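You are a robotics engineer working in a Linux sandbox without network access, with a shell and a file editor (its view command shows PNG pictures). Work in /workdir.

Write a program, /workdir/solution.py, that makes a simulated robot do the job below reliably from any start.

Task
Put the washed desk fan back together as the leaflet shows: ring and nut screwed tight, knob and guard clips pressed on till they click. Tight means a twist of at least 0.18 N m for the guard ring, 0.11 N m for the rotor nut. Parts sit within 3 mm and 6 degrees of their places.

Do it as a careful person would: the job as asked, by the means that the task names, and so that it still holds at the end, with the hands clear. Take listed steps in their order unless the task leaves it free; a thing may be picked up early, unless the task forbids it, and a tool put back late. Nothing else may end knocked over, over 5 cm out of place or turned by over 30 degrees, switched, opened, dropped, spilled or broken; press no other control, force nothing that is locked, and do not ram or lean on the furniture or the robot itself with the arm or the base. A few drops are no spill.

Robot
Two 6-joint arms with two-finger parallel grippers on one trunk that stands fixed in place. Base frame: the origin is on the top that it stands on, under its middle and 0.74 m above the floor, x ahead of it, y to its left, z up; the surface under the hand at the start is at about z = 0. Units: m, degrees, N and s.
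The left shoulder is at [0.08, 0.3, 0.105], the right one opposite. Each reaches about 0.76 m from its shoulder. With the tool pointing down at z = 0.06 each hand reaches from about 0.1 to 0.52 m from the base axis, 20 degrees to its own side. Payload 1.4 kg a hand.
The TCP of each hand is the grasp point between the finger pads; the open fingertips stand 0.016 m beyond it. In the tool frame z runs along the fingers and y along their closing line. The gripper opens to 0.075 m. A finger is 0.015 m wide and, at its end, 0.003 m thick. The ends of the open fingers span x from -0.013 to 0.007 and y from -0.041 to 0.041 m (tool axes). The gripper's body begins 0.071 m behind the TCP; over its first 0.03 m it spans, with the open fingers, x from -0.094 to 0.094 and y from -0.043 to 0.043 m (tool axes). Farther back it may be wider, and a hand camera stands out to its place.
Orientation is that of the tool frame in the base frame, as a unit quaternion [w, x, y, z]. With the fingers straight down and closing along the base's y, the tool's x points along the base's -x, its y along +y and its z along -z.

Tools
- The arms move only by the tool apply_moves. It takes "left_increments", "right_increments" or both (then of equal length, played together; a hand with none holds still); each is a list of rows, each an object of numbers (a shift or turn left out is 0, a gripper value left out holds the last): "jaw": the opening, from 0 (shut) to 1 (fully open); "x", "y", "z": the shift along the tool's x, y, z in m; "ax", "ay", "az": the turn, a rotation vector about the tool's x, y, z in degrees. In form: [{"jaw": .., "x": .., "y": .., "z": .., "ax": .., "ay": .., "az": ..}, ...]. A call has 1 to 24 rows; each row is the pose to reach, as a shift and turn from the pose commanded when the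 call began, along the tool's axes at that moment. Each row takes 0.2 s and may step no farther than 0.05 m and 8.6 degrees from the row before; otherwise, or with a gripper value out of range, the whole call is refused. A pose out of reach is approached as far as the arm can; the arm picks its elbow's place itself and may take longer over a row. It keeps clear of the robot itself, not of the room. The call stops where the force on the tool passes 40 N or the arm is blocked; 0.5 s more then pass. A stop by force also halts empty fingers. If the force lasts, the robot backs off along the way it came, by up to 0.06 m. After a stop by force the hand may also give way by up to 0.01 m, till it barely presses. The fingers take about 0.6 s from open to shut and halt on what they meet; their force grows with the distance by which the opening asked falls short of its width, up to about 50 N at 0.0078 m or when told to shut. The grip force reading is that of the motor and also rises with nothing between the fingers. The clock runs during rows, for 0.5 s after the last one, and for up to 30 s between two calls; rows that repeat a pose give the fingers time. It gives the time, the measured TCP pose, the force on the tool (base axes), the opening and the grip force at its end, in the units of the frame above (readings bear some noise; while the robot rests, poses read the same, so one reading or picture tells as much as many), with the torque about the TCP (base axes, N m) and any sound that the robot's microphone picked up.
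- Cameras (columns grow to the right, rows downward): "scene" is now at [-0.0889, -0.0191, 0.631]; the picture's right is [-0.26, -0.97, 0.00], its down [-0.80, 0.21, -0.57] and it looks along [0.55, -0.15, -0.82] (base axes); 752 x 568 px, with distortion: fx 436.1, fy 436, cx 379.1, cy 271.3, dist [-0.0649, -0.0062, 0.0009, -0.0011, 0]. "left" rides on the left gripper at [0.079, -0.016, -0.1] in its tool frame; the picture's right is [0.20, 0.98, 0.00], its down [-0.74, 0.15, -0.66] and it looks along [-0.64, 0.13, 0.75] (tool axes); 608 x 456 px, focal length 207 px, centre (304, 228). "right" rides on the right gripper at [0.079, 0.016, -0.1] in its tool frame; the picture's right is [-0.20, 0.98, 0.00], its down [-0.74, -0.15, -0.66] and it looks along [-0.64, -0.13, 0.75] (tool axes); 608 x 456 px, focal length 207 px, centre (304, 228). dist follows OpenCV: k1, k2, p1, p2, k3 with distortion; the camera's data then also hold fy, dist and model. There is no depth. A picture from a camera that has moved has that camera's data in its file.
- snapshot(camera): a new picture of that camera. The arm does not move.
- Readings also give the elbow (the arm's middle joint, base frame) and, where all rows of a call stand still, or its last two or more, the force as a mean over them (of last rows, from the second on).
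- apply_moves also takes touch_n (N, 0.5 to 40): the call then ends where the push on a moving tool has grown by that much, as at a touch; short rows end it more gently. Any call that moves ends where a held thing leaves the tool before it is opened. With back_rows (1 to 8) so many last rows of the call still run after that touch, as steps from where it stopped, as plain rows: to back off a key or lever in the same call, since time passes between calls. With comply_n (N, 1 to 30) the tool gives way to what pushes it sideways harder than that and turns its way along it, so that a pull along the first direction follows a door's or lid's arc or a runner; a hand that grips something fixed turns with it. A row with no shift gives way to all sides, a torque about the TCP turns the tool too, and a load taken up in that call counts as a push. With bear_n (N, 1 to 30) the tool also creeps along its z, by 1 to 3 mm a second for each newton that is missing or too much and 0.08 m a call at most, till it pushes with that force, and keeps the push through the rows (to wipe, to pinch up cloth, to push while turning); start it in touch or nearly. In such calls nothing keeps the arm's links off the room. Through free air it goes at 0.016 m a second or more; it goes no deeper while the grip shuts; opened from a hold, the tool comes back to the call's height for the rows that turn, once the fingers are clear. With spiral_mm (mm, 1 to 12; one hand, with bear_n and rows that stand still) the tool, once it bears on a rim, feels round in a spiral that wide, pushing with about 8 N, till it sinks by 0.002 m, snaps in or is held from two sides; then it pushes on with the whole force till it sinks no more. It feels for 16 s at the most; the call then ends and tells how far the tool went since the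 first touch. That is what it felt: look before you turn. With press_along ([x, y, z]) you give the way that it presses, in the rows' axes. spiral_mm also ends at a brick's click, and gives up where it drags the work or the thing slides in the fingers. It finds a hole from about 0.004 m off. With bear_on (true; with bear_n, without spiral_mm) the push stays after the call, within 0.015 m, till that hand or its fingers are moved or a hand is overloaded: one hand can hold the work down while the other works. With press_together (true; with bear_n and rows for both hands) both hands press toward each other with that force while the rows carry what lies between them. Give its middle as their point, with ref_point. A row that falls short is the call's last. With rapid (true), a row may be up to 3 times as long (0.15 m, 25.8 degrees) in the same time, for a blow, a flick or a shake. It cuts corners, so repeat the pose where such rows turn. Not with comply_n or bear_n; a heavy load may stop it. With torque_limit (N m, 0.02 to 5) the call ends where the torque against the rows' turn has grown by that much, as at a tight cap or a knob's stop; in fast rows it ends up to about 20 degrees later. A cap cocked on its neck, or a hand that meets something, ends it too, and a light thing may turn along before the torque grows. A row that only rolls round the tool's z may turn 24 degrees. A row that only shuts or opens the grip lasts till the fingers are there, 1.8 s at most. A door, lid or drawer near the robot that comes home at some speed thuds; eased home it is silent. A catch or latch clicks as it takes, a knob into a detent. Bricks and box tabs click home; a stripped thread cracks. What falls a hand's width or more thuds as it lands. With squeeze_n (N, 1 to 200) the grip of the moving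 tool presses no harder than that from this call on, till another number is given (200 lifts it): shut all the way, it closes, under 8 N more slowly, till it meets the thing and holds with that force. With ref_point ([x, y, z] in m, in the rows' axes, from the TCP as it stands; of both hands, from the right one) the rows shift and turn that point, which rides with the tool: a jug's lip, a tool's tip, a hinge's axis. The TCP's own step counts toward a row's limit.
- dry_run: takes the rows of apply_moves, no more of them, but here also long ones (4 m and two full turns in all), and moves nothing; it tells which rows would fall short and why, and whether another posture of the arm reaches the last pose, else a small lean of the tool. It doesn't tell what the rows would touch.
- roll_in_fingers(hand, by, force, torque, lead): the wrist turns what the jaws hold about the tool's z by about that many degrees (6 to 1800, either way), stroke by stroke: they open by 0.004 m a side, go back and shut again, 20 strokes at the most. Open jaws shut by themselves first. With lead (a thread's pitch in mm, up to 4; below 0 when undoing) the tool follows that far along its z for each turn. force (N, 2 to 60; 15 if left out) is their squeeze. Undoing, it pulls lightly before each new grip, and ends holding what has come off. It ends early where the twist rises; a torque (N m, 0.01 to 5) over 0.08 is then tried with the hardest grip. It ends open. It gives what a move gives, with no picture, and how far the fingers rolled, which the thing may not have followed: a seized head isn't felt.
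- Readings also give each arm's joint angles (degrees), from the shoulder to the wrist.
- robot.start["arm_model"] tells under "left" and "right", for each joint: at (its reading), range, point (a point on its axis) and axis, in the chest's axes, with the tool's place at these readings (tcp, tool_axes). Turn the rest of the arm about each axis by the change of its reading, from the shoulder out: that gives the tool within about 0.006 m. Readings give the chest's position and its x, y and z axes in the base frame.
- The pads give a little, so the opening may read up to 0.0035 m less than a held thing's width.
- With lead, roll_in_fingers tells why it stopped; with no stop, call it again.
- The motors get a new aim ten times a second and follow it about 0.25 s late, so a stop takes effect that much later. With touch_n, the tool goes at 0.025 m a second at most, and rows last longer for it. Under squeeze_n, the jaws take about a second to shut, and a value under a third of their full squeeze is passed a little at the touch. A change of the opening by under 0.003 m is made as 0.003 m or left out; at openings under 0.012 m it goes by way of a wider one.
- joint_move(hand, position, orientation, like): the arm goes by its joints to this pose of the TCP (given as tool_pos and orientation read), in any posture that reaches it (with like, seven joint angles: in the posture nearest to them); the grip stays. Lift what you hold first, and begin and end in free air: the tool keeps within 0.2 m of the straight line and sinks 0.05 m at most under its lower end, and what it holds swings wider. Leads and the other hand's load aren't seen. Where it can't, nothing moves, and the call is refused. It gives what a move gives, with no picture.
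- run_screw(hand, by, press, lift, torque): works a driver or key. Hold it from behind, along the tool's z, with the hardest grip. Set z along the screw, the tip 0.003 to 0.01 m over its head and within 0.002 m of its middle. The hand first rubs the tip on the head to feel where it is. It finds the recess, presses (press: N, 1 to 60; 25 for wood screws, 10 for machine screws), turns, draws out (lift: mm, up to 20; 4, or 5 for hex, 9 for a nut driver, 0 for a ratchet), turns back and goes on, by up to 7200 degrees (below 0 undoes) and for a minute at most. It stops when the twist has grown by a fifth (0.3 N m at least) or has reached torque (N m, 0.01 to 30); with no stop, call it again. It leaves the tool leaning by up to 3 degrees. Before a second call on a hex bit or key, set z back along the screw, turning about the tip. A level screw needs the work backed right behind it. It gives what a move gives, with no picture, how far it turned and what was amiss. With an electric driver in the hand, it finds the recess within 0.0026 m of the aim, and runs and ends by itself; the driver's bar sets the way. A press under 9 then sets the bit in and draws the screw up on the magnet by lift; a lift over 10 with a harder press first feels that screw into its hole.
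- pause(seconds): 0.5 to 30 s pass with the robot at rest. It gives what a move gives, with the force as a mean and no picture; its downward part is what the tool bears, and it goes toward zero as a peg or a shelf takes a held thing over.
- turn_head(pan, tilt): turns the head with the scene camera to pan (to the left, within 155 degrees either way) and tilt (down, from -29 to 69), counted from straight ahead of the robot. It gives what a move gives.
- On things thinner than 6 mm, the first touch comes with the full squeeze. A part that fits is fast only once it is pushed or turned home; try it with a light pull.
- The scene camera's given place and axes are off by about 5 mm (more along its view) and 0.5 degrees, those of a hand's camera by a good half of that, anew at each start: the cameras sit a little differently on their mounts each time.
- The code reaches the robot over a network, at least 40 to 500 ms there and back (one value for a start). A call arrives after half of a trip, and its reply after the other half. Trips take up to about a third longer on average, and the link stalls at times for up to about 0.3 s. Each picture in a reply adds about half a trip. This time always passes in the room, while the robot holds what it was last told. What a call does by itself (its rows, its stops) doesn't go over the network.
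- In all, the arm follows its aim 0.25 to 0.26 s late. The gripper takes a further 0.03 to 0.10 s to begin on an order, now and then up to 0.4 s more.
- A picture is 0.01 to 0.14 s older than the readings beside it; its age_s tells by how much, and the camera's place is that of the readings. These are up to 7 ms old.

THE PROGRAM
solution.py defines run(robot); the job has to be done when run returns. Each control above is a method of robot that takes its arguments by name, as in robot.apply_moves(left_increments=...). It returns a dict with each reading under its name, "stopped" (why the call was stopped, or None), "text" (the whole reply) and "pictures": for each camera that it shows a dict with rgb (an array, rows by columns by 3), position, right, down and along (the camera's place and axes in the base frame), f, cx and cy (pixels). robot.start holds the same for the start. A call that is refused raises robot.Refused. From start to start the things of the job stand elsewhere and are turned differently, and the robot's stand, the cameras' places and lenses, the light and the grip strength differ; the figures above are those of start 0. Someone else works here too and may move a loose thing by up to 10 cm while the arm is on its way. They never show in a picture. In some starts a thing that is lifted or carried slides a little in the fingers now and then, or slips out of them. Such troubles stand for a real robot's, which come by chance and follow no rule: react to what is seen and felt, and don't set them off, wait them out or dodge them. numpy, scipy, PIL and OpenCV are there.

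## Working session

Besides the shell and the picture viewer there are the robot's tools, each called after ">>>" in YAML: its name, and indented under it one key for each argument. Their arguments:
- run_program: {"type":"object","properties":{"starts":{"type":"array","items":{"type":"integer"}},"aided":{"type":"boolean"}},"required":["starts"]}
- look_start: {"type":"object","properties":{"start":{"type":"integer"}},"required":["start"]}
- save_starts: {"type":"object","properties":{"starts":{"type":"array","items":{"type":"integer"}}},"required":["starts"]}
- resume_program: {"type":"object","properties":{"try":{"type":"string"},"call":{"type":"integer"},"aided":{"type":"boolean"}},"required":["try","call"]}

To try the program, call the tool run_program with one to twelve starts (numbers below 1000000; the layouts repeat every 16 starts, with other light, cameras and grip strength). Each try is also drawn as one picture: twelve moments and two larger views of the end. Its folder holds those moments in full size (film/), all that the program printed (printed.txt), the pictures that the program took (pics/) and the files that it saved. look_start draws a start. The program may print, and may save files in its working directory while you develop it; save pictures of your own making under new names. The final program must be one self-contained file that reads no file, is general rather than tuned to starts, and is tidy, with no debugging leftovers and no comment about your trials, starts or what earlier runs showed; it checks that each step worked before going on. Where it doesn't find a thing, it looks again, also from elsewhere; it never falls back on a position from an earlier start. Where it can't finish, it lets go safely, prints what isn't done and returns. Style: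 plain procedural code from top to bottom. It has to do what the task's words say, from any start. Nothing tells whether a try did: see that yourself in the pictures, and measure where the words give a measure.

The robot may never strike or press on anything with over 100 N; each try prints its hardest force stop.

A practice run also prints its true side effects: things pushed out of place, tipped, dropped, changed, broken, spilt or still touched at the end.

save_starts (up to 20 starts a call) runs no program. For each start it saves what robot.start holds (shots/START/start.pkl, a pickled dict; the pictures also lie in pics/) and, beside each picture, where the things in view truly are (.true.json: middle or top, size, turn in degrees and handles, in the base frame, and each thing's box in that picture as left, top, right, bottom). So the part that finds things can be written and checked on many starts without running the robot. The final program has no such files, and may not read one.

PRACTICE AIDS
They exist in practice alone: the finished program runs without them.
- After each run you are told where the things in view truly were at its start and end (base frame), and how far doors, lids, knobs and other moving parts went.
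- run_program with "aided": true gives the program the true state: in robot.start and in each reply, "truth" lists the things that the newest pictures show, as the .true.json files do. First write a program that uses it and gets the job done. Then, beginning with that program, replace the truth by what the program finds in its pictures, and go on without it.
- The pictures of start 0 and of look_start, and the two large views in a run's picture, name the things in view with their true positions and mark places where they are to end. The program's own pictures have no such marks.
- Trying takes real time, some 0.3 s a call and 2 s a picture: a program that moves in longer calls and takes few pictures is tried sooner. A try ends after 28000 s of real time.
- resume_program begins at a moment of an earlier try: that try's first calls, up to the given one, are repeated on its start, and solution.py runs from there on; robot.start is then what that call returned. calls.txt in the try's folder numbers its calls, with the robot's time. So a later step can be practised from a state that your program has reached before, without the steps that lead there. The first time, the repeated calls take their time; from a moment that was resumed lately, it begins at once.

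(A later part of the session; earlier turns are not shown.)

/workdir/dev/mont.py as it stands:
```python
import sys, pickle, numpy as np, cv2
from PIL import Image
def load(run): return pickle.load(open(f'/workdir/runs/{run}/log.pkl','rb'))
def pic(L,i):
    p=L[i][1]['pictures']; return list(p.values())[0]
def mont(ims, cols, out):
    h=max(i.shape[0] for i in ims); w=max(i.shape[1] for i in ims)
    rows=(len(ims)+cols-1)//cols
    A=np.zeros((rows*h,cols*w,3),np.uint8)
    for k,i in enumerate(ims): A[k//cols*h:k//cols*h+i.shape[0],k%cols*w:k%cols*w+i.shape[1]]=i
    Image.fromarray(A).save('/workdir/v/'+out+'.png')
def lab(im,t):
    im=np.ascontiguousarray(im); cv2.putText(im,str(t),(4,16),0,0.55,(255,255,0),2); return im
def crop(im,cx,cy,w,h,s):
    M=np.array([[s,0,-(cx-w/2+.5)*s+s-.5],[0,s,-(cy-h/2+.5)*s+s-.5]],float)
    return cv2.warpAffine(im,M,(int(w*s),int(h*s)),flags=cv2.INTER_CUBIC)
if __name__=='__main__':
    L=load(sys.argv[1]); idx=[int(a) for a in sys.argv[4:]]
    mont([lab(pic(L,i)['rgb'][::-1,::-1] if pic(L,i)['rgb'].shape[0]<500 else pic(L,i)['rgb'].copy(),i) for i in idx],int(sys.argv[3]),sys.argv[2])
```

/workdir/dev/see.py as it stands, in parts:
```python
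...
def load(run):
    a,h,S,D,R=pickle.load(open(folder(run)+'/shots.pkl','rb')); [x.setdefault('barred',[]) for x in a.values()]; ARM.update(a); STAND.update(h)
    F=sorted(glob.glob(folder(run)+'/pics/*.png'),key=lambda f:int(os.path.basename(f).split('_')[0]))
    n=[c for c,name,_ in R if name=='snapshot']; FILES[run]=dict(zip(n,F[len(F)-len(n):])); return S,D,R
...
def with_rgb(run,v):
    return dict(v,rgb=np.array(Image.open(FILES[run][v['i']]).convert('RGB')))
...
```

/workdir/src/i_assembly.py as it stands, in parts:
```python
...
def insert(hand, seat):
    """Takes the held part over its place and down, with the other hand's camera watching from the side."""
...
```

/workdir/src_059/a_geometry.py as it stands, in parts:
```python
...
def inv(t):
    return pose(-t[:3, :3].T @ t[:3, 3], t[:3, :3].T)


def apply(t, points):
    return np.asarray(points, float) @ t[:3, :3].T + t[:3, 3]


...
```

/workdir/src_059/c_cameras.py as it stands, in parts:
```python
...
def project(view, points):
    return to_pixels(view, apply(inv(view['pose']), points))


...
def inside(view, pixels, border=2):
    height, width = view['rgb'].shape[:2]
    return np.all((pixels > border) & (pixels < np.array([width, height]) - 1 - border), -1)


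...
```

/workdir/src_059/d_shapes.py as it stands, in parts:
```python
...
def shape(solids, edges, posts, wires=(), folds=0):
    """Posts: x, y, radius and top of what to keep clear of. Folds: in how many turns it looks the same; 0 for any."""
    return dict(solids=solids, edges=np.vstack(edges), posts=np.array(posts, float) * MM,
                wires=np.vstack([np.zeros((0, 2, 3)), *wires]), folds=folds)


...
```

```bash
cd /workdir && ls runs/*/log.txt | wc -l; for f in runs/*/log.txt; do if grep -q "left the tool\|has left the fingers" $f; then d=$(dirname $f); n=$(grep -n "left the tool\|has left the fingers" $f | head -1 | cut -d: -f1); echo "$d: $(head -$n $f | grep '=====' | tail -1 | cut -c1-40) | $(head -$n $f | grep ' examine' | tail -1 | grep -o 'T(.*)' | cut -c1-40) | $(sed -n "$n"p $f | cut -c1-75) | next: $(tail -n +$n $f | grep ' examine\| stray' | head -2 | grep -o 'T(.*)\|stray [A-Za-z]*' | tr '\n' ' ') | $(tail -1 $d/printed.txt | cut -c1-40)"; fi; done; python3 dev/see.py 062_301 3 500 d32 2>&1 | tail -3
```

```text
84
runs/035_start128: [80 188] ===== knob | T(160 234 0 | tilt 0 yaw -177) | [99 250] TROUBLE the knob has left the fingers | next: T(-353 -839 -741 | tilt 85 yaw -44) T(-353 -839 -741 | tilt 85 yaw -44)  | Not done: knob, rear guard, ring, rotor,
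runs/035_start131: [557 1103] ===== clip | T(301 331 5 | tilt 180 yaw 125) | [954 1858]   >> apply_moves stopped in row 24 (left hand): the held thing l | next: T(327 -431 5 | tilt 0 yaw -129)  | Not done: clip, clip, clip, clip.
runs/042_start151: [317 683] ===== mount rotor |  | [391 855]   >> apply_moves stopped in row 9 (right hand): the held thing le | next: stray False  | Not done: mount clip, mount clip, mount 
runs/045_start156: [58 98] ===== place_body body | T(461 -55 0 | tilt 0 yaw -177) | [71 125]   >> apply_moves stopped in row 5 (right hand): the held thing lef | next: T(461 -57 0 | tilt 0 yaw -178) T(270 -27 0 | tilt 0 yaw 178)  | 
runs/045_start158: [400 706] ===== mount rotor | T(304 -79 5 | tilt 0 yaw -55) | [416 737]   >> apply_moves stopped in row 7 (right hand): the held thing le | next: T(303 -80 5 | tilt 0 yaw -58) T(321 360 5 | tilt 0 yaw -23)  | The fan is put together.
runs/053_start230: [56 110] ===== place_body body | T(386 -87 0 | tilt 0 yaw 0) | [69 157]   >> apply_moves stopped in row 7 (right hand): the held thing lef | next: T(375 -91 0 | tilt 0 yaw -4) T(251 -76 0 | tilt 0 yaw 2)  | The fan is put together.
runs/058_start265: [564 1132] ===== mount clip | T(301 -493 5 | tilt 0 yaw -66) | [845 1663]   >> apply_moves stopped in row 17 (right hand): the held thing  | next: stray False T(363 -31 0 | tilt 0 yaw 25)  | Not done: mount clip, mount clip, mount 
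runs/058_start281: [493 1062] ===== mount front guard | T(447 -432 5 | tilt 0 yaw -90) | [507 1089]   >> apply_moves stopped in row 5 (right hand): the held thing l | next: T(444 -430 5 | tilt 0 yaw -89) T(213 339 5 | tilt 0 yaw -178)  | The fan is put together.
runs/062_start301: [562 1158] ===== mount clip | T(220 298 0 | tilt 0 yaw -55) | [579 1197]   >> apply_moves stopped in row 22 (left hand): the held thing l | next: stray False T(139 270 -1 | tilt 87 yaw -163)  | left 1
```

```bash
cd /workdir && cat src/f_planning.py
```

```text
# ---------------------------------------------------------------- planning
# The arms and their loads are balls; what stands on the table is upright posts.

FINGER_BALLS = np.array([(3.5, 1.5, 13.5, 2.5), (-3.5, 1.5, 13.5, 2.5), (4, 2, 9, 3), (-8, 2, 9.5, 3), (3, 3, 4, 4.5),
                         (-11.5, 3, 4, 4.5), (2, 4, -5, 6), (-8, 4, -5, 6), (-18, 4, -5, 6), (-1, 6, -20, 9), (-16, 6, -20, 9),
                         (-30, 6, -21, 9), (-4, 9, -42, 13), (-25, 9, -42, 13), (-47, 9, -42, 13)]) * MM
PALM_BALLS = np.array([*[(x, y, -80, 24) for x in (-10, -45, -80) for y in (-28, 0, 28)], (-44, 0, -115, 42),
                       (25, 0, -105, 18), (55, 0, -108, 18)]) * MM
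LINK = 0.045   # the radius of an arm's links
MAST = np.array([0, 0, 0.05, 0.7])
RIM = 0.011    # the height of the trays


def part(kind):
    return next((t for t in WORLD if t['kind'] == kind), None)


def others_of(*things):
    return [t for t in WORLD if not any(t is u for u in things)]


def missing(kind):
    """How many parts of this kind are still to go on the body."""
    return (4 if kind == 'clip' else 1) - sum(t['kind'] == kind for t in FITTED)


def fan_shape():
    """The body with the parts on it. The rear guard has some play, so once that is on, it alone tells the turn."""
    form = SHAPES['body'] if missing('rear guard') else plain(SHAPES['body'], 0.01)
    for item in FITTED:
        shown = plain(item['shape'], {'knob': 0., 'rotor': 0.01}.get(item['kind'], 1.))
        if item['kind'] == 'front guard':
            shown.update(solids=shown['solids'] + [DOME], wires=item['shape']['wires'])
        form = joined(form, dict(plain(shown), solids=[]) if 'turned' in item else shown, item['seat'])
    return form


def other_hand(hand):
    return HANDS[hand == 'left']


def posts_of(things):
    rows = [MAST]
    for item in things:
        posts = item['shape']['posts']
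        tops = apply(item['pose'], posts[:, [0, 1, 3]])
        grown = posts[:, 2] + (0.008 if lean_of(item['pose']) > 0.5 else 0)
        rows += list(np.c_[tops[:, :2], grown, np.maximum(tops[:, 2], item['pose'][2, 3] + posts[:, 2] * math.sin(lean_of(item['pose'])))])
    return np.array(rows)


def hand_balls(hand, opening):
    finger = FINGER_BALLS + [0, opening / 2, 0, 0]
    return np.vstack([finger, finger * [1, -1, 1, 1], PALM_BALLS, [*ARM[hand]['camera'][:3, 3] + [0.006, 0, -0.005], 0.02]])


def load_balls(hand):
    load = ARM[hand]['load']
    if load is None:
        return np.zeros((0, 4))
    form = load['shape']
    points = np.vstack([form['edges'][::5, 0]] + [s['points'][::3] for s in form['solids']])
    points = points[::1 + len(points) // 90]
    return np.c_[apply(load['grip'], points), np.full(len(points), 2 * MM)]


def arm_balls(hand, q, carried):
    """The balls of an arm at these angles; carried are those that ride with the tool."""
    tool, points, _ = chain(hand, link_angles(hand, q))
    wrist = apply(tool, WRIST)
    links = np.vstack([np.linspace(points[1], points[2], 8)[2:-1], np.linspace(points[2], points[3], 6),
                       wrist, wrist + 1.5 * (points[4] - wrist)])
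    balls = np.vstack([np.c_[apply(tool, carried[:, :3]), carried[:, 3]], np.c_[links, np.full(len(links), LINK)]])
    balls[:, :3] = apply(footing(hand), balls[:, :3])
    return balls


def surroundings(hand, ignore=()):
    """The posts, and the balls of the other arm."""
    other = other_hand(hand)
    posts = np.vstack([posts_of(others_of(*ignore, *[ARM[h]['load'] for h in HANDS])), FLOOR['heaps']])
    carried = np.vstack([hand_balls(other, finger_gap(other)), load_balls(other)])
    return posts, arm_balls(other, ARM[other]['q'], carried)


def ball_room(balls, others):
    return (np.linalg.norm(balls[:, None, :3] - others[:, :3], axis=2) - others[:, 3]).min(1)


def post_room(balls, posts):
    """How far each ball's middle is from the nearest post."""
    across = np.linalg.norm(balls[:, None, :2] - posts[:, :2], axis=2) - posts[:, 2]
    above = balls[:, 2:3] - posts[:, 3]
    return (np.hypot(np.maximum(across, 0), np.maximum(above, 0)) + np.minimum(np.maximum(across, above), 0)).min(1, initial=1.)


def clearance(balls, posts, others, floor=RIM):
    """The least room round these balls. The floor counts for the small ones; the large ones stay above the trays."""
    x, y, z, radius = balls.T
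    shoulders = np.array([(*ARM[h]['point'][0, :2], *rest) for h in HANDS for rest in ((0.04, 0.04), (0.105, 0.055))])
    to_arm = np.minimum(ball_room(balls, others), np.where(radius < LINK, ball_room(balls, shoulders), 1.)) - 0.01
    to_leaflet = (FLOOR['back'] - x) * 0.91 + np.minimum(z, 0.4) * 0.42
    to_sides = np.minimum(FLOOR['side']['left'] - y, FLOOR['side']['right'] + y)
    to_floor = z - np.where(radius > 7 * MM, RIM, floor)
    return float((np.minimum.reduce([post_room(balls, posts), to_arm, to_leaflet, to_sides, to_floor]) - radius).min())


def roomy(hand, q, room=0.012):
    return q is not None and clearance(arm_balls(hand, q, hand_balls(hand, finger_gap(hand))), *surroundings(hand)) > room


def posture(hand, point, heading, tilt, offset=(0, 0, 0)):
    """Motor angles with this offset from the TCP at the point; the fingers lean farther out if they must."""
    for extra in range(0, 60, 3):
        axes = hand_axes(heading, tilt + extra * DEG)
        q = motor_angles(hand, pose(point - axes @ np.array(offset, float), axes))
        if margin(hand, q) > 3 * DEG:
            return q
    return None


def ways_out(hand, q):
    """Postures above this one, from which the arm may swing."""
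    tool = true_tool(hand, q)
    place, side = tool[:3, 3], bearing(hand, tool[:3, 3])
    heading, tilt = heading_of(tool), tilt_of(tool)
    found = [q]
    for height in (0.12, 0.18, 0.24, 0.3, 0.36):
        if height > place[2] + 0.02:
            found.append(posture(hand, np.append(place[:2], height), side + wrap(heading - side) * (1 if height < 0.2 else 0.5), tilt))
    for height in (0.2, 0.28, 0.36):
        found.append(posture(hand, around(hand, side, min(0.22, reach(hand, place)), height), side, 0.3))
    return [q for q in found if q is not None]


def route(hand, goal):
    """Corners of a path to these motor angles that keeps clear of everything, or None."""
    start, room = ARM[hand]['q'], surroundings(hand)
    carried = np.vstack([hand_balls(hand, finger_gap(hand)), load_balls(hand)])
    free = lambda q: clearance(arm_balls(hand, q, carried), *room)
    at_start, at_goal, least = free(start), free(goal), min(margin(hand, start), margin(hand, goal), 2 * DEG) - 2 * DEG
    length = lambda a, b: norm((a - b) * [0.4, 0.45, 0.35, 0.2, 0.15, 0.06])
    known = {}

    def passable(a, b, wide):
        key = a.tobytes(), b.tobytes(), wide
        if key not in known:
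            steps = np.linspace(a, b, 2 + int(length(a, b) / 0.012))[1:]
            known[key] = all(free(q) > min(wide, at_start - 0.003 + 0.2 * length(q, start), at_goal - 0.003 + 0.2 * length(q, goal))
                             and margin(hand, q) > least for q in steps[np.argsort(np.arange(len(steps)) % 4, kind='stable')])
        return known[key]

    first, last = ways_out(hand, start), ways_out(hand, goal)
    ways = [[start, a, b, goal] for a in first for b in last]
    ways += [[start, a, c, d, b, goal] for a in first[1:3] for c in first[-3:] for d in last[-3:] for b in last[1:3]]
    for wide, count in ((0.025, 0), (0.012, 0), (0.012, 30), (0.005, 30)):
        draws = np.random.default_rng(0).normal((start + goal) / 2, 0.3 + np.abs(start - goal) / 2, (8 * count, 6))
        detours = [[start, a, c, b, goal] for c in [c for c in draws if margin(hand, c) > 0.1 and free(c) > 0.03][:count]
                   for a in first[:3] for b in last[:3]]
        for way in sorted(ways + detours, key=lambda way: sum(map(length, way, way[1:]))):
            legs = [(a, b) for a, b in zip(way, way[1:]) if a is not b]
            if all(passable(a, b, wide) for a, b in legs):
                return [start] + [b for _, b in legs]
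    return None


def travel(hand, goal):
    corners = route(hand, goal) if goal is not None else None
    return corners is not None and drive(hand, paced(hand, corners, 0.025 if ARM[hand]['load'] else 0.035), learn=True)


def parked(hand):
    """A posture out of the other arm's way, as far to the side as there is room."""
    for angle in np.radians((60, 45, 30, 15)) * (1 if hand == 'left' else -1):
        q = posture(hand, around(hand, angle, 0.19, 0.26), angle, 0.5)
        balls = arm_balls(hand, q, hand_balls(hand, FULL_GAP))
        if (np.abs(balls[:, 1]) + balls[:, 3]).max() < FLOOR['side'][hand] - 0.02:
            break
    return q


def park(hand):
    return norm(parked(hand) - ARM[hand]['q']) < 4 * DEG or travel(hand, parked(hand))
```

View /workdir/v/a.png

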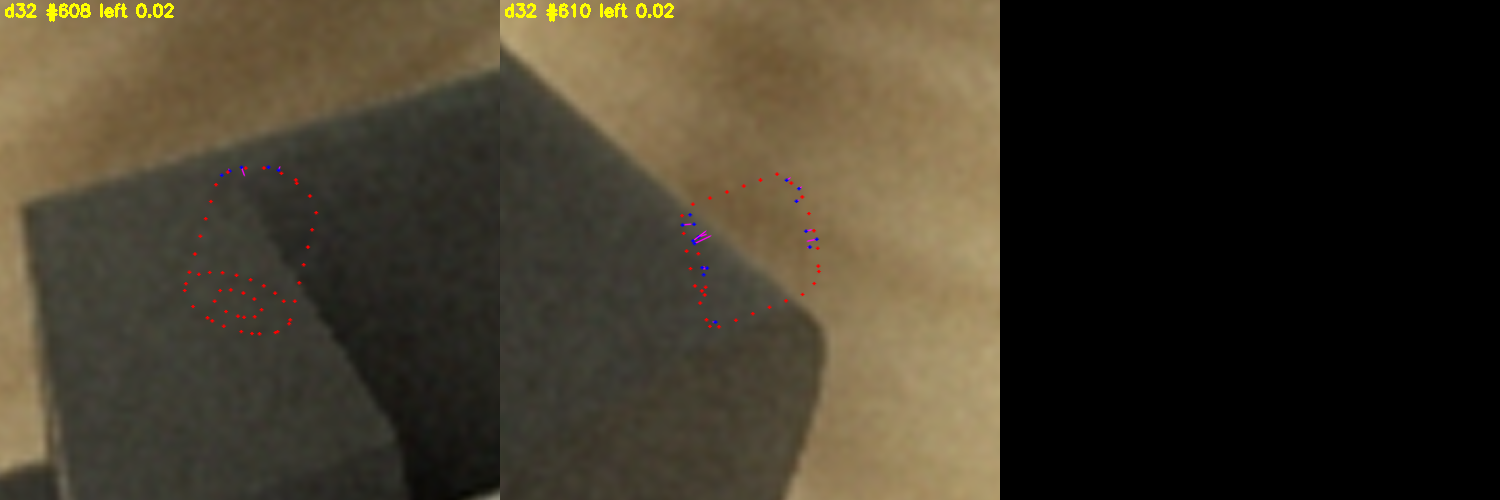

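```bash
cd /workdir && cat dev/see.py; sed -n '/^def hand_axes/,/^def /p;/^def margin/,/^def /p;/^def motor_angles/,/^def [a-z_]*(.*$/p' src/a_geometry.py | head -90; grep -n "^def \|^[A-Z_]* = " src/a_geometry.py src/g_survey.py src/c_cameras.py src/d_shapes.py
```

```text
# see.py RUN cols size items...   item: d<k> = overlay of fit k (all its views), r<k> = the same without marks, or call[,cx,cy,w] of a shot
import sys; sys.path.insert(0,'/workdir/dev')
from devlib import *
import mont
from PIL import Image
def overlay(view, things, others=(), size=500, pad=14, span=3, box=None, marks=True, zoom=True):
    S=blockers(view,list(things)+list(others)); TR=[traces(view,t,S) for t in things]; TR=[t for t in TR if len(t['points'])]
    if not TR: return cv2.resize(view['rgb'][::-1,::-1],(size,size*3//4))
    P=np.vstack([t['pixels'] for t in (TR[:1] if zoom else TR)]); lo,hi=P.min(0)-pad,P.max(0)+pad; c=(lo+hi)/2; w=max((hi-lo).max()*(1.5 if zoom and len(TR)>1 else 1),70)
    s=size/w; M=np.array([[s,0,size/2-c[0]*s],[0,s,size/2-c[1]*s]])
    if view['name']!='scene': M=np.array([[-s,0,size/2+c[0]*s],[0,-s,size/2+c[1]*s]])
    im=cv2.warpAffine(view['rgb'],M,(size,size),flags=cv2.INTER_CUBIC)
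    for t in TR if marks else []:
        off,cl=find_edges(view,t,span)
        for p,n,o,c_ in zip(t['pixels'],t['normals'],off,cl):
            a=M@[*p,1]; b=M@[*(p+n*o),1]
            if c_>0.15: cv2.line(im,tuple((a*16).astype(int)),tuple((b*16).astype(int)),(255,0,255),1,cv2.LINE_AA,4)
            cv2.circle(im,tuple((a*16).astype(int)),18,(0,0,255) if c_>0.15 else (255,0,0),-1,cv2.LINE_AA,4)
    return im
def folder(run): return glob.glob(f'/workdir/runs/{run}*')[0] if '_' not in run else '/workdir/runs/'+run.replace('_','_start')
def load(run):
    a,h,S,D,R=pickle.load(open(folder(run)+'/shots.pkl','rb')); [x.setdefault('barred',[]) for x in a.values()]; ARM.update(a); STAND.update(h)
    F=sorted(glob.glob(folder(run)+'/pics/*.png'),key=lambda f:int(os.path.basename(f).split('_')[0]))
    n=[c for c,name,_ in R if name=='snapshot']; FILES[run]=dict(zip(n,F[len(F)-len(n):])); return S,D,R
FILES={}
def with_rgb(run,v):
    return dict(v,rgb=np.array(Image.open(FILES[run][v['i']]).convert('RGB')))
if __name__=='__main__':
    run=sys.argv[1]; S,D,R=load(run); size=int(sys.argv[3]); ims=[]
    for a in sys.argv[4:]:
        if a[0] in 'drw':
            vs,t,o=D[int(a[1:])]
            for v in vs: ims.append(mont.lab(overlay(with_rgb(run,v),t,o,size,marks=a[0]!='r',zoom=a[0]!='w'),f"{a} #{v['i']} {v['name']} %.2f"%t[0].get('fits',0)))
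        else:
            k,*c=a.split(','); v=with_rgb(run,S[int(k)]); im=v['rgb'] if v['name']=='scene' else v['rgb'][::-1,::-1]
            if c: im=mont.crop(np.ascontiguousarray(im),int(c[0]),int(c[1]),int(c[2]),int(c[2]),size/int(c[2]))
            else: im=cv2.resize(im,(size,size*3//4),interpolation=cv2.INTER_AREA)
            ims.append(mont.lab(im,k))
    mont.mont(ims,int(sys.argv[2]),'a')
def hand_axes(heading, tilt):
    """Tool axes with a level closing line, the fingers leaning from straight down toward the heading."""
    return rot(UP * heading) @ rot([0, -tilt, 0]) @ np.diag([-1., 1., -1.])


def heading_of(tool):
def motor_angles(hand, target, near=None):
    """Motor angles that truly bring the tool to this pose, or None."""
    arm = ARM[hand]
    target = inv(footing(hand)) @ target
    if near is None:
        near = np.array([bearing(hand, target[:3, 3]) * arm['axis'][0, 2], 0.35, 1.4, 1., math.pi / 2, 0.])
    links = solve_chain(hand, target, near)
    if links is None:
        return None
    return 2 * (links - arm['offset']) + arm['offset'] - link_angles(hand, links - arm['offset'])


def margin(hand, q):
def margin(hand, q):
    """How far the joints are from their ends and from postures that the robot refused, the arm from its full stretch,
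    the wrist from the first axis, and the palm and the camera from their own arm. A millimetre counts as 0.5 to 0.7 degrees."""
    if q is None:
        return -1.
    arm, (tool, points, _) = ARM[hand], chain(hand, q)
    wrist, *bulges = apply(tool, [WRIST, (-0.018, 0, -0.072), (0.075, 0, -0.117)])
    own = np.vstack([points[0] * [1, 1, 0.4], np.linspace(points[1], points[2], 7)])
    apart = np.linalg.norm(np.array(bulges)[:, None] - own, axis=2) - KEEP_OFF
    stretch = min(q[2] - 18 * DEG, 0.55 * (q[2] - 14 * DEG) ** 2)
    return float(min((q - arm['range'][:, 0]).min(), (arm['range'][:, 1] - q).min(), stretch,
                     12 * min(apart.min(), reach(hand, wrist) - 0.06), *[norm(q - bad) - 6 * DEG for bad in arm['barred']]))


def bearing(hand, point):
src/a_geometry.py:12:HANDS = ('left', 'right')
src/a_geometry.py:13:UP = np.array([0., 0., 1.])
src/a_geometry.py:14:MM = 0.001
src/a_geometry.py:15:DEG = math.pi / 180
src/a_geometry.py:16:FULL_GAP = 0.075
src/a_geometry.py:17:NOW = {}    # the robot, its newest readings and what it has heard
src/a_geometry.py:18:ARM = {}    # per hand: joint model, calibration, command, load
src/a_geometry.py:19:WORLD = []  # the fan's body and its loose parts, where they were last seen
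src/a_geometry.py:20:FITTED = []  # the parts that are on the body
src/a_geometry.py:21:FLOOR = dict(heaps=np.zeros((0, 4)), rims=np.zeros((0, 4)), back=0.5, side=dict(left=0.49, right=0.49))    # the table
src/a_geometry.py:22:STAND = dict(pose=np.eye(4), head=np.eye(4))    # the robot's stand on the table; the head camera's mount
src/a_geometry.py:23:GAINS = {name: np.ones(3) for name in (*HANDS, 'scene')}    # per camera: what takes the cast out of its colours
src/a_geometry.py:29:def skew(v):
src/a_geometry.py:33:def rot(v):
src/a_geometry.py:41:def rotvec(r):
src/a_geometry.py:49:def pose(position=(0, 0, 0), rotation=None):
src/a_geometry.py:57:def upright(position, yaw=0.):
src/a_geometry.py:61:def inv(t):
src/a_geometry.py:65:def apply(t, points):
src/a_geometry.py:69:def nudged(t, step):
src/a_geometry.py:74:def raised(t, height):
src/a_geometry.py:78:def gap(a, b):
src/a_geometry.py:83:def norm(v):
src/a_geometry.py:87:def wrap(angle, period=2 * math.pi):
src/a_geometry.py:91:def yaw_of(t):
src/a_geometry.py:95:def lean_of(t):
src/a_geometry.py:99:def orthonormal(columns):
src/a_geometry.py:104:def hand_axes(heading, tilt):
src/a_geometry.py:109:def heading_of(tool):
src/a_geometry.py:113:def tilt_of(tool):
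src/a_geometry.py:121:JOINTS = [0, 1, 3, 4, 5, 6]
src/a_geometry.py:122:BEND = np.array([0.04, 0.04, 0.07, 0.12, 0.6, 0.3]) * DEG    # per N m
src/a_geometry.py:123:PLAY = np.array([0.1, 0., 0., 0.03, 0.06, 0.03]) * DEG
src/a_geometry.py:124:WRIST = (-0.044, 0, -0.17)                                   # in the tool frame
src/a_geometry.py:125:KEEP_OFF = np.array([[95, 122] + 6 * [72], [132, 82] + 6 * [74]]) * MM    # palm and camera, from foot, shoulder and upper arm
src/a_geometry.py:128:def set_up_arm(hand, start):
src/a_geometry.py:144:def given_pose(picture):
src/a_geometry.py:148:def chain(hand, q):
src/a_geometry.py:162:def levers(point, points, axes):
src/a_geometry.py:168:def jacobian(hand, q):
src/a_geometry.py:173:def weight_torques(tool, points, axes):
src/a_geometry.py:181:def link_angles(hand, q, slack=0.):
src/a_geometry.py:185:def footing(hand):
src/a_geometry.py:189:def true_tool(hand, q, slack=0.):
src/a_geometry.py:193:def solve_chain(hand, target, q):
src/a_geometry.py:205:def motor_angles(hand, target, near=None):
src/a_geometry.py:217:def margin(hand, q):
src/a_geometry.py:231:def bearing(hand, point):
src/a_geometry.py:236:def reach(hand, point):
src/a_geometry.py:240:def around(hand, angle, radius, height):
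src/g_survey.py:6:TRAY_FLOOR = 0.005
src/g_survey.py:7:WOOD = np.float32([0.19, -0.31, 5.])    # the table's tone: log red and log blue over green, and log green
src/g_survey.py:8:TONES = dict(wood=(0, 0), tray=(-0.23, 0.35), green=(-0.39, 0.17), orange=(0.24, -0.15), cream=(-0.125, 0.19),
src/g_survey.py:10:CELL = 0.003
src/g_survey.py:11:GRID = np.stack(np.meshgrid(np.arange(0.08, 0.62, CELL), np.arange(-0.78, 0.78, CELL), [0.], indexing='ij'), -1)[:, :, 0]
src/g_survey.py:12:TABLE = GRID.reshape(-1, 3)
src/g_survey.py:13:BALL = np.array([(x, y, z) for x in (-1, 0, 1) for y in (-1, 0, 1) for z in (-1, 0, 1) if x or y or z], float)
src/g_survey.py:17:def dots(radius, z, count=8, angles=None):
src/g_survey.py:22:def base_dots(inset, z):
src/g_survey.py:28:LOOKS = {
src/g_survey.py:43:def read_map(view, image, points):
src/g_survey.py:52:def blank_out(view, hulls):
src/g_survey.py:65:def arm_hulls(view):
src/g_survey.py:75:def tones_of(view):
src/g_survey.py:83:def balance_colours(views):
src/g_survey.py:96:def map_colours(view):
src/g_survey.py:111:def claim(views, item):
src/g_survey.py:118:def likeness(views, groups, places, yaw=0.):
src/g_survey.py:131:def spot_part(views, kind):
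src/g_survey.py:149:def map_floor(views):
src/g_survey.py:166:def depth_in(tone, points):
src/g_survey.py:172:def floor_height(point):
src/g_survey.py:176:def map_rims(views, item):
src/g_survey.py:197:def find_parts(views, least):
src/g_survey.py:224:def look_round(angles, pans):
src/g_survey.py:239:def seeing(views, item):
src/g_survey.py:246:def survey():
src/c_cameras.py:5:def tinted(rgb, gains):
src/c_cameras.py:9:def make_view(name, picture):
src/c_cameras.py:18:def look(name):
src/c_cameras.py:22:def modelled_pose(view):
src/c_cameras.py:31:def to_pixels(view, local):
src/c_cameras.py:44:def project(view, points):
src/c_cameras.py:48:def sample(image, pixels):
src/c_cameras.py:53:def inside(view, pixels, border=2):
src/c_cameras.py:61:def find_marks(view):
src/c_cameras.py:87:def match_marks(a, b):
src/c_cameras.py:98:def mark_tracks(views):
src/c_cameras.py:116:def sum_by(index, values, count):
src/c_cameras.py:121:def calibration_values():
src/c_cameras.py:127:def set_calibration(values):
src/c_cameras.py:133:def calibration_levers(view):
src/c_cameras.py:146:def calibrate(views):
src/d_shapes.py:7:def circle(radius, centre=(0, 0), count=0):
src/d_shapes.py:12:def square(half, count=12):
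src/d_shapes.py:17:def corners(x0, x1, half, yaw=0.):
src/d_shapes.py:21:def at_height(outline, z):
src/d_shapes.py:25:def solid(colour, points):
src/d_shapes.py:31:def slab(colour, outline, z0, z1):
src/d_shapes.py:35:def lathe(colour, profile, centre=(0, 0)):
src/d_shapes.py:40:def edge(outline, z, side=1, face=1):
src/d_shapes.py:49:def washer(outer, inner):
src/d_shapes.py:54:def hoop(radius, z):
src/d_shapes.py:58:def spokes(inner, outer, count):
src/d_shapes.py:66:def shape(solids, edges, posts, wires=(), folds=0):
src/d_shapes.py:72:def plain(form, within=0.):
src/d_shapes.py:78:def joined(form, part, place):
src/d_shapes.py:87:def base_outline(inset):
src/d_shapes.py:91:def blade(yaw):
src/d_shapes.py:97:def rim(z0, z1):
src/d_shapes.py:101:KNOB_PIN = np.array([112.5, 0.])
src/d_shapes.py:102:LUGS = [math.pi / 4 + k * math.pi / 2 for k in range(4)]
src/d_shapes.py:103:PINS = [101 * np.array([math.cos(a), math.sin(a)]) for a in LUGS]
src/d_shapes.py:104:SHAPES = {
src/d_shapes.py:143:DOME = lathe(None, [(84, 0), (84, 10), (78.5, 22), (30, 30)])    # fills the front guard, whose wires blur what lies behind
src/d_shapes.py:146:def gripper_solids(opening):
```

```bash
cd /workdir && sed -n '66,160p' src/d_shapes.py; sed -n '/^def unhidden/,/^def traces/p;/^def blockers/,/^def /p' src/e_fitting.py | head -70
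```

```text
def shape(solids, edges, posts, wires=(), folds=0):
    """Posts: x, y, radius and top of what to keep clear of. Folds: in how many turns it looks the same; 0 for any."""
    return dict(solids=solids, edges=np.vstack(edges), posts=np.array(posts, float) * MM,
                wires=np.vstack([np.zeros((0, 2, 3)), *wires]), folds=folds)


def plain(form, within=0.):
    """The shape as a mere obstacle, but for what lies within this distance of its axis."""
    solids = [s if norm(s['centre'][:2]) < within else dict(s, colour=None) for s in form['solids']]
    return dict(form, solids=solids, edges=form['edges'][:None if within else 0], wires=form['wires'][:0])


def joined(form, part, place):
    """A shape with another one added at this place."""
    moved = lambda rows: np.concatenate([apply(place, rows[:, :1]), rows[:, 1:] @ place[:3, :3].T], 1)
    tops = apply(place, part['posts'][:, [0, 1, 3]])
    return dict(solids=form['solids'] + [solid(s['colour'], apply(place, s['points'])) for s in part['solids']],
                edges=np.vstack([form['edges'], moved(part['edges'])]), wires=np.vstack([form['wires'], moved(part['wires'])]),
                posts=np.vstack([form['posts'], np.c_[tops[:, :2], part['posts'][:, 2], tops[:, 2]]]), folds=1)


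def base_outline(inset):
    return np.vstack([circle(r - inset, (x, s * y), 48) for s in (1, -1) for x, y, r in ((104.3, 20, 33.5), (-33.7, 34, 36.6))])


def blade(yaw):
    face = np.array([(16, -6.6, 4.7), (34, -18.4, 4.4), (46, -22.7, 4.5), (59.3, -19.4, 4.7), (72.7, -3, 4), (71.2, 18, 10.4),
                    (62, 39, 18), (50, 43.2, 18), (40.7, 40.5, 19.4), (32, 30, 19.3), (16, 4.4, 18.2)]) * MM
    return solid('green', np.vstack([face, face - UP * 1.5 * MM]) @ rot(UP * yaw).T)


def rim(z0, z1):
    return [slab(None, corners(85.3, 89.6, 17, k * math.pi / 8), z0 + 0.5, z1 - 0.5) for k in range(16)]


KNOB_PIN = np.array([112.5, 0.])
LUGS = [math.pi / 4 + k * math.pi / 2 for k in range(4)]
PINS = [101 * np.array([math.cos(a), math.sin(a)]) for a in LUGS]
SHAPES = {
    'body': shape(
        [solid('green', np.vstack([at_height(base_outline(i), z) for i, z in ((0, 4), (0, 16), (1.2, 18.8), (4, 20))])),
         lathe('green', [(23, 37), (33.6, 49), (36, 59), (36, 105)]),
         *[slab(None, corners(-13, 13, 5) + (0, y), 20, 82) for y in (-45, 45)],
         *[slab(None, corners(-12, 12, 12) + (0, y), 57, 82) for y in (-46, 46)],
         slab('cream', corners(-15, 15, 15), 105, 108.7), lathe('cream', [(13, 108.7), (13, 119.3), (12, 121)]),
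         lathe('steel', [(6.3, 121), (6.3, 126.2)]), lathe('steel', [(3.9, 126.2), (3.9, 166.6), (2.7, 168)]),
         lathe('steel', [(3, 20), (3, 30), (1.6, 31.3)], KNOB_PIN)],
        [edge(circle(36), 105), edge(square(15), 108.7), edge(circle(6.3), 126.2)],
        [(-34, 34, 38, 20), (-34, -34, 38, 20), (20, 0, 68, 20), (60, 0, 61, 20), (104, 20, 35, 20), (104, -20, 35, 20),
         (0, 0, 37, 105), (0, 46, 17, 82), (0, -46, 17, 82), (0, 0, 21, 109), (0, 0, 13, 121), (0, 0, 6, 168),
         (*KNOB_PIN, 3, 31)], folds=1),
    'knob': shape([lathe('cream', [(13.1, 0), (13.1, 14.1), (11, 16)])],
                  [edge(circle(13.1), 14.1), edge(circle(11), 16), *washer(13.1, 3.2)], [(0, 0, 13, 16)]),
    'rear guard': shape(
        [part for a, pin in zip(LUGS, PINS) for part in
         (slab('cream', corners(89, 109, 7.8, a), 43, 48), lathe('cream', [(3, 48), (3, 60.6), (1.6, 62)], pin),
          slab(None, corners(15.7, 27.5, 27.5, a - math.pi / 4), 0.3, 3.7))] + rim(42, 48),
        [edge(square(28, 16), 4), edge(square(15.2), 4, -1), edge(square(15.2), 0, -1, -1),
         edge(circle(91), 48), edge(circle(84.5), 48, -1), edge(circle(91), 42, 1, -1), edge(circle(84.5), 42, -1, -1)],
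        [(0, 0, 85, 4), *[(*p, 12, 15) for p in circle(70, count=24)], *[(*p, 5, 48) for p in circle(86.5, count=48)],
         *[(*pin, 9, 48) for pin in PINS], *[(*pin, 3, 62) for pin in PINS]],
        [spokes((42, 5.9), (77, 13.7), 6), spokes((81, 16), (84.4, 35), 4), hoop(81, 12.5)], folds=4),
    'ring': shape([lathe('orange', [(21.7, 0), (21.7, 12)])], [edge(circle(21.8), 12), edge(circle(13.1), 12, -1)],
                  [(0, 0, 22, 12)]),
    'rotor': shape([lathe('green', [(18, 0), (18, 30)]), *[blade(k * math.pi / 2) for k in range(4)]],
                   [edge(circle(18), 30), edge(circle(4.1), 30, -1)], [(0, 0, 76, 21), (0, 0, 18, 30)], folds=4),
    'nut': shape([lathe('orange', [(14, 0), (14, 14), (12.1, 17), (7.7, 19), (3, 20)])], washer(14, 4.2), [(0, 0, 14, 20)]),
    'front guard': shape(
        [lathe('green', [(22, 33), (22, 46), (20.3, 48)]), *[lathe(None, [(8.6, 0), (8.6, 4)], pin) for pin in PINS]]
        + rim(0, 6),
        [edge(circle(22), 46), edge(circle(91), 6), edge(circle(84.5), 6, -1), edge(circle(91), 0, 1, -1),
         *[edge(circle(r, pin), 4, side) for pin in PINS for r, side in ((8.7, 1), (3.2, -1))]],
        [(0, 0, 91, 7), (0, 0, 82, 25), (0, 0, 55, 30), (0, 0, 40, 33), (0, 0, 22, 48), *[(*pin, 9, 4) for pin in PINS]],
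        [spokes((32, 31.3), (77, 23.9), 7), spokes((87.5, 11), (82.8, 18), 2), hoop(80, 23.8)], folds=4),
    'clip': shape([lathe('green', [(7.1, 0), (7.1, 13.5), (5, 15)])], [edge(circle(7.1), 13.5), edge(circle(5.4), 15), *washer(7.1, 3.2)],
                  [(0, 0, 7.5, 15)]),
}
DOME = lathe(None, [(84, 0), (84, 10), (78.5, 22), (30, 30)])    # fills the front guard, whose wires blur what lies behind


def gripper_solids(opening):
    """The fingers and the palm in the tool frame, a little oversize, for what they hide."""
    inner = [(-7, -1, 17.5), (7.5, -1, 17.5), (-46, -1, -26), (-70, -1, -60), (10.5, -1, -68)]
    outer = [(-7, 4.5, 17.5), (7.5, 4.5, 17.5), (-46, 16, -26), (-70, 22, -68), (10.5, 22, -68)]
    finger = np.array(inner + outer) * MM + [0, opening / 2, 0]
    return [solid(None, finger), solid(None, finger * [1, -1, 1]), slab(None, corners(-100, 11, 52), -105, -57)]
def blockers(view, things):
    """The solids that may hide something in this view, each with its pose."""
    found = [(t['pose'], s) for t in things for s in t['shape']['solids']]
    for hand, (q, slack, opening) in view['arms'].items():
        if (hand, 'solids') not in view:
            view[hand, 'solids'] = gripper_solids(opening)
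        own = view['pose'] @ inv(ARM[hand]['camera'] @ ARM[hand]['mount'])
        tool = own if hand == view['name'] else true_tool(hand, q, slack)
        found += [(tool, s) for s in view[hand, 'solids']]
    return found


def unhidden(eye, points, solids, own):
def unhidden(eye, points, solids, own):
    """Whether each point is seen from the eye. Own names the solid whose outline it is part of."""
    seen = np.ones(len(points), bool)
    length = np.linalg.norm(points - eye, axis=1)
    ways = (points - eye) / length[:, None]
    for place, s in solids:
        centre = apply(place, s['centre']) - eye
        near = np.flatnonzero(seen & (centre @ centre - (ways @ centre) ** 2 < s['radius'] ** 2) & (own != id(s)))
        normals = s['planes'][:, :3] @ place[:3, :3].T
        rate = ways[near] @ normals.T
        cross = -(normals @ (eye - place[:3, 3]) + s['planes'][:, 3]) / np.where(np.abs(rate) < 1e-9, 1e-9, rate)
        enter, leave = np.where(rate < 0, cross, 0).max(1), np.where(rate < 0, 9, cross).min(1)
        seen[near] = np.minimum(leave, length[near]) - enter < np.where(leave > length[near] - MM, 1.2 * MM, 0.)
    return seen


def outline_of(view, place, s, spacing):
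    """Points and tangents round a solid's silhouette."""
    local = apply(inv(view['pose']) @ place, s['points'])
    if local[:, 2].min() < 0.005:
        return np.zeros((0, 2, 3))
    flat = local[:, :2] / local[:, 2:] * view['f']
    order = cv2.convexHull(flat.astype(np.float32), returnPoints=False).ravel()
    order = np.append(order, order[0])
    way = np.append(0, np.cumsum(np.linalg.norm(np.diff(flat[order], axis=0), axis=1) + 1e-9))
    stops = np.linspace(0, way[-1], int(np.clip(way[-1] / spacing, 12, 240)), endpoint=False)
    k = np.searchsorted(way, stops, 'right') - 1
    a, b = s['points'][order[k]], s['points'][order[k + 1]]
    points = a + (b - a) * ((stops - way[k]) / np.diff(way)[k])[:, None]
    return np.stack([points, (b - a) / np.linalg.norm(b - a, axis=1)[:, None]], 1)


def traces(view, item, solids, spacing=2.5):
```

```bash
cd /workdir && sed -n '26,75p;108,275p' src/g_survey.py
```

```text
LOOKS = {
    'body': [('green', dots(28, 18)), ('green', base_dots(8, 18)), ('green', dots(30, 100)), ('floor', base_dots(-14, 10))],
    'front guard': [('green', dots(16, 46)), ('cream', dots(88, 4, 20)), ('cream', dots(107, 3, angles=[43, 47])),
                    ('floor', dots(102, 3, angles=[0, 25, 65]))],
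    'rear guard': [('cream', dots(88, 45, 16)), ('cream', np.vstack([dots(22, 3, 4), dots(31, 3, angles=[45])])),
                   ('cream', dots(101, 46, angles=[43, 47])),
                   ('floor', np.vstack([dots(102, 45, angles=[0, 25, 65]), dots(7, 2, 4)]))],
    'rotor': [('green', dots(12, 28)), ('green', np.vstack([dots(60, 8, angles=[-10, 10, 30]), dots(35, 10, angles=[5])])),
              ('floor', np.vstack([dots(64, 8, angles=[55]), dots(90, 8, 12)]))],
    'ring': [('orange', dots(17.5, 9, 10)), ('floor', dots(32, 6, 12))],
    'nut': [('orange', np.vstack([dots(10, 12), dots(3, 12, 3)])), ('floor', dots(26, 10, 12))],
    'knob': [('cream', np.vstack([dots(8.5, 14), dots(3, 14, 3)])), ('floor', dots(23, 8, 12))],
    'clip': [('green', dots(4, 9, 6)), ('floor', dots(16, 7, 10))]}


def read_map(view, image, points):
    """The image's values where these points of the room are seen; nought where they are not."""
    local = apply(inv(view['pose']), np.reshape(points, (-1, 3)))
    pixels = to_pixels(view, local)
    seen = inside(view, pixels) & (local[:, 2] > 0.03)
    columns, rows = np.round(pixels * seen[:, None]).astype(int).T
    return (image[rows, columns].T * seen).T.reshape(np.shape(points)[:-1] + image.shape[2:])


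def blank_out(view, hulls):
    """Makes the view's colour maps silent on what the hulls of these sets of points cover."""
    covered = np.zeros(view['rgb'].shape[:2], np.uint8)
    for points in hulls:
        local = apply(inv(view['pose']), points)
        if local[:, 2].max() > 0.02:
            pixels = np.clip(to_pixels(view, np.maximum(local, [-9, -9, 0.02])), -9000, 9000)
            cv2.fillConvexPoly(covered, cv2.convexHull(np.int32(pixels)), 1)
    covered = cv2.dilate(covered, np.ones((3, 3))) > 0
    for image in view['maps'].values():
        image[covered] = 0


def arm_hulls(view):
    hulls = [apply(place, s['points']) for place, s in blockers(view, [])]
    for hand, (q, _, _) in view['arms'].items():
        tool, points, _ = chain(hand, link_angles(hand, q))
        joints = [points[0] * [1, 1, 0], *points[1:4], points[5], *apply(tool, [(-0.044, 0, -0.115), (0.07, 0, -0.11)])]
        if hand != view['name']:
            hulls += [np.vstack([a + 0.045 * BALL, b + 0.045 * BALL]) for a, b in zip(joints, joints[1:])]
    return hulls


def tones_of(view):
    blank_out(view, arm_hulls(view))


def claim(views, item):
    form = item['shape']
    hulls = [s['points'] for s in form['solids']] + [np.vstack([form['edges'][:, 0], form['wires'][:, 0]])]
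    for view in views:
        blank_out(view, [apply(item['pose'], points) for points in hulls])


def likeness(views, groups, places, yaw=0.):
    """How well the dots agree with the views, for a part at each of these places: from -1 to 1."""
    total, weight = 0., 0.3
    for view in views:
        maps, votes = view['maps'], []
        for colour, points in groups:
            against = maps[groups[0][0] if colour == 'floor' else 'floor']
            votes.append(read_map(view, maps[colour] - against, places[:, None] + points @ rot(UP * yaw).T))
        heard = np.min([np.abs(v).mean(1) for v in votes], 0)
        total, weight = total + heard * np.mean([v.mean(1) for v in votes], 0), weight + heard
    return total / weight


def spot_part(views, kind):
    """The likeliest pose of a part of this kind on the table, and how likely it is."""
    groups, folds = LOOKS[kind], SHAPES[kind]['folds']
    places = TABLE + UP * (0. if kind == 'body' else 0.003)
    shows = sum(read_map(v, cv2.blur(v['maps'][groups[0][0]], (3, 3)), places + groups[0][1][0]) for v in views)
    places = places[(shows > 0.15) & (places[:, 0] < (0.52 if folds else 0.57))]
    if not len(places):
        return np.eye(4), 0.
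    if folds:
        places = places[np.argsort(-likeness(views, groups[:2], places))[:1500 if kind == 'body' else 400]]
    yaws = np.arange(0, 360 / folds, 6 if folds == 4 else 10) * DEG if folds else [0.]
    merits = np.array([likeness(views, groups, places, yaw) for yaw in yaws])
    for mistaken in (place for other, place in NOW['mistaken'] if other == kind):
        merits[:, np.linalg.norm(places[:, :2] - mistaken[:2], axis=1) < 0.025] *= 0.7
    turn, best = np.unravel_index(merits.argmax(), merits.shape)
    return upright(places[best] * [1, 1, 0], yaws[turn]), float(merits.max())


def map_floor(views):
    """Notes for each cell of the table how deep it lies within bare wood, a tray or cloth."""
    votes = np.stack([sum(read_map(v, v['maps'][tone], GRID + UP * 0.004) for v in views) for tone in ('wood', 'tray', 'cloth')])
    votes = ndimage.uniform_filter(votes, (1, 5, 5))
    nearest = ndimage.distance_transform_edt(votes.max(0) < 0.4, return_distances=False, return_indices=True)
    label = votes.argmax(0)[tuple(nearest)]
    cloth, trays = ndimage.binary_opening(label == 2, iterations=4), np.zeros(label.shape, np.uint8)
    patches, count = ndimage.label(ndimage.binary_opening(label == 1, np.ones((25, 25))))
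    for k in range(1, count + 1):
        box = cv2.minAreaRect(np.int32(np.argwhere(patches == k)[:, ::-1]))
        cv2.fillConvexPoly(trays, np.int32(np.round(cv2.boxPoints(box))), 1)
    for tone, area in (('tray', trays > 0), ('cloth', cloth), ('wood', ~cloth & (trays == 0))):
        FLOOR[tone] = CELL * ndimage.distance_transform_edt(area)
    cells = GRID[::8, ::8][FLOOR['cloth'][::8, ::8] > 0.015]
    FLOOR['heaps'] = np.c_[cells[:, :2], np.full(len(cells), 0.015), np.minimum(0.14, 2 * depth_in('cloth', cells))]


def depth_in(tone, points):
    cells = np.round((np.asarray(points)[..., :2] - GRID[0, 0, :2]) / CELL).astype(int)
    cells = np.clip(cells, 0, np.array(GRID.shape[:2]) - 1)
    return FLOOR[tone][cells[..., 0], cells[..., 1]]


def floor_height(point):
    return TRAY_FLOOR if depth_in('tray', point) > 0 else 0.


def map_rims(views, item):
    """Notes as posts where a tray's rim passes this part, from close views of it."""
    steps = np.arange(-0.075, 0.075, MM)
    cells = np.stack(np.meshgrid(steps, steps, [0.], indexing='ij'), -1)[:, :, 0] + item['pose'][:3, 3] * [1, 1, 0]
    for view in views:
        map_colours(view)
    claim(views, item)
    tray, wood = (np.array([[read_map(v, v['maps'][tone], cells + UP * z) for z in (0.002, RIM - 0.002)] for v in views])
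                  for tone in ('tray', 'wood'))
    area = (tray.min(1).sum(0) > 0.5 + 2 * wood.max(1).sum(0)) & (depth_in('wood', cells) < 0.012)
    points = cells[ndimage.binary_opening(area, np.ones((7, 7)))][:, :2]
    FLOOR['rims'] = np.zeros((0, 4))
    if len(points):
        sides = ConvexHull(points).equations
        beyond = (cells[..., :2] @ sides[:, :2].T + sides[:, 2]).max(-1)
        near = np.linalg.norm(cells - item['pose'][:3, 3], axis=-1) < 0.05
        rim = cells[(np.abs(beyond - 2.2 * MM) < 0.5 * MM) & near & (depth_in('tray', cells) < 0.018)]
        level = np.clip(underside(item, item['pose']) - floor_height(item['pose'][:3, 3]), 0, 3 * MM)
        FLOOR['rims'] = np.c_[rim[:, :2], np.full(len(rim), 2.5 * MM), np.full(len(rim), RIM + level)]


def find_parts(views, least):
    """Finds the loose parts in these views, and the body unless its place is sure; maps the floor round them."""
    for view in views:
        map_colours(view)
    found = [t for t in WORLD if t['kind'] == 'body' and t['fits'] > 0.3]
    for kind in LOOKS:
        if kind == 'body' and found:
            claim(views, found[0])
            continue
        for _ in range(missing(kind)):
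            place, merit = spot_part(views, kind)
            if merit < (0.25 if SHAPES[kind]['folds'] else least):
                break
            found.append(dict(thing(kind, place), merit=merit, shape=fan_shape() if kind == 'body' else SHAPES[kind]))
            claim(views, found[-1])
    map_floor(views)
    for view in views:
        del view['maps']
    for item in found:
        item['pose'][2, 3] = floor_height(item['pose'][:3, 3]) * (item['kind'] != 'body')
    WORLD[:] = found
    x, y, radius, _ = posts_of(found).T
    FLOOR['back'] = max(FLOOR['back'], min(0.56, (x + radius).max() + 0.015))
    for hand, sign in zip(HANDS, (1, -1)):
        FLOOR['side'][hand] = max(FLOOR['side'][hand], (sign * y + radius).max() + 0.13)


def look_round(angles, pans):
    """Views of the table from the hands, at these bearings outward, and from the head."""
    views = []
    for hand, sign in zip(HANDS, (DEG, -DEG)):
        for angle in angles:
            q = posture(hand, around(hand, angle * sign, 0.2, 0.24), angle * sign, 0.2)
            if roomy(hand, q) and travel(hand, q):
                views.append(look(hand))
        park(hand)
    for pan in pans:
        call('turn_head', pan=pan, tilt=58)
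        views.append(look('scene'))
    return views


def seeing(views, item):
    """The views that show this thing, the sharpest first."""
    centre = raised(item['pose'], 0.03)[:3, 3]
    views = [v for v in views if inside(v, project(v, centre), 30) and apply(inv(v['pose']), centre)[2] > 0.05]
    return sorted(views, key=lambda v: norm(centre - v['pose'][:3, 3]) / v['f'][0])


def survey():
    """Finds all parts; where one is not plain to see, it looks from more places."""
    views, fan = look_round((-20, 15, 45), (0,)), part('body')
    if fan and (FITTED or fan['fits']):
        fit_fan(seeing(views, fan)[:3], [STEADY] * 3)
    find_parts(views, 0.6)
    if len(WORLD) + len(FITTED) < 11:
        views += look_round((-45, 0, 30, 70), (35, -35))
        find_parts(views, 0.35)
    if FITTED and part('body') and not part('body')['fits']:
        fit_fan(seeing(views, part('body'))[:3], [STEADY] * 3)
```

```bash
cd /workdir && grep -n "examine\|fan (" runs/058_start265/log.txt | tail -12 | cut -c1-150 | head -5; ls runs/058_start265/ck_* runs/062_start301/ck_*; python3 - <<'EOF'
import sys; sys.path.insert(0,'/workdir/dev')
from see import *
S,D,R=load('062_301')
ims=[]
for k in sorted(S):
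    if 920<=k<=968:
        v=with_rgb('062_301',S[k]); p=project(v,np.array([[0.139,0.27,0.007]]))[0]; l=apply(inv(v['pose']),np.array([0.139,0.27,0.007]))
        if l[2]>0.03 and inside(v,p[None],10)[0]:
            w=int(v['f'][0]*0.22/l[2]); im=v['rgb']; c=p
            if v['name']!='scene': im=np.ascontiguousarray(im[::-1,::-1]); c=np.array(im.shape[1::-1])-1-p
            ims.append(mont.lab(mont.crop(im,int(c[0]),int(c[1]),w,w,300/w),f"{k} {v['name']}"))
print(len(ims)); mont.mont(ims[:10],5,'a')
EOF
```

```text
222:[769 1527] examine right clip (295.3 -493.1 6.8 | -3.2 0.8 12.5) f0.68 T(300 -493 5 | tilt 0 yaw -70) d450
229:[808 1595] fan (266.8 -5.5 0.6 | 0.0 0.2 -174.0) f0.78 l0.74 d463
232:[836 1645] examine right clip (296.0 -492.7 6.5 | -1.5 -1.3 -3.0) f0.64 T(301 -493 5 | tilt 0 yaw -66) d473
239:[867 1702] fan (266.8 -5.2 0.5 | 0.1 0.2 -174.0) f0.78 l0.74 d486
243:[894 1753] fan (266.8 -5.9 1.5 | -0.0 0.1 -174.2) f0.74 l0.75 d490
runs/058_start265/ck_1081.pkl
runs/058_start265/ck_127.pkl
runs/058_start265/ck_177.pkl
runs/058_start265/ck_223.pkl
runs/058_start265/ck_279.pkl
runs/058_start265/ck_312.pkl
runs/058_start265/ck_351.pkl
runs/058_start265/ck_487.pkl
runs/058_start265/ck_527.pkl
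runs/058_start265/ck_564.pkl
runs/058_start265/ck_58.pkl
runs/058_start265/ck_85.pkl
runs/062_start301/ck_1242.pkl
runs/062_start301/ck_562.pkl
runs/062_start301/ck_715.pkl
runs/062_start301/ck_852.pkl
runs/062_start301/ck_919.pkl
8
```

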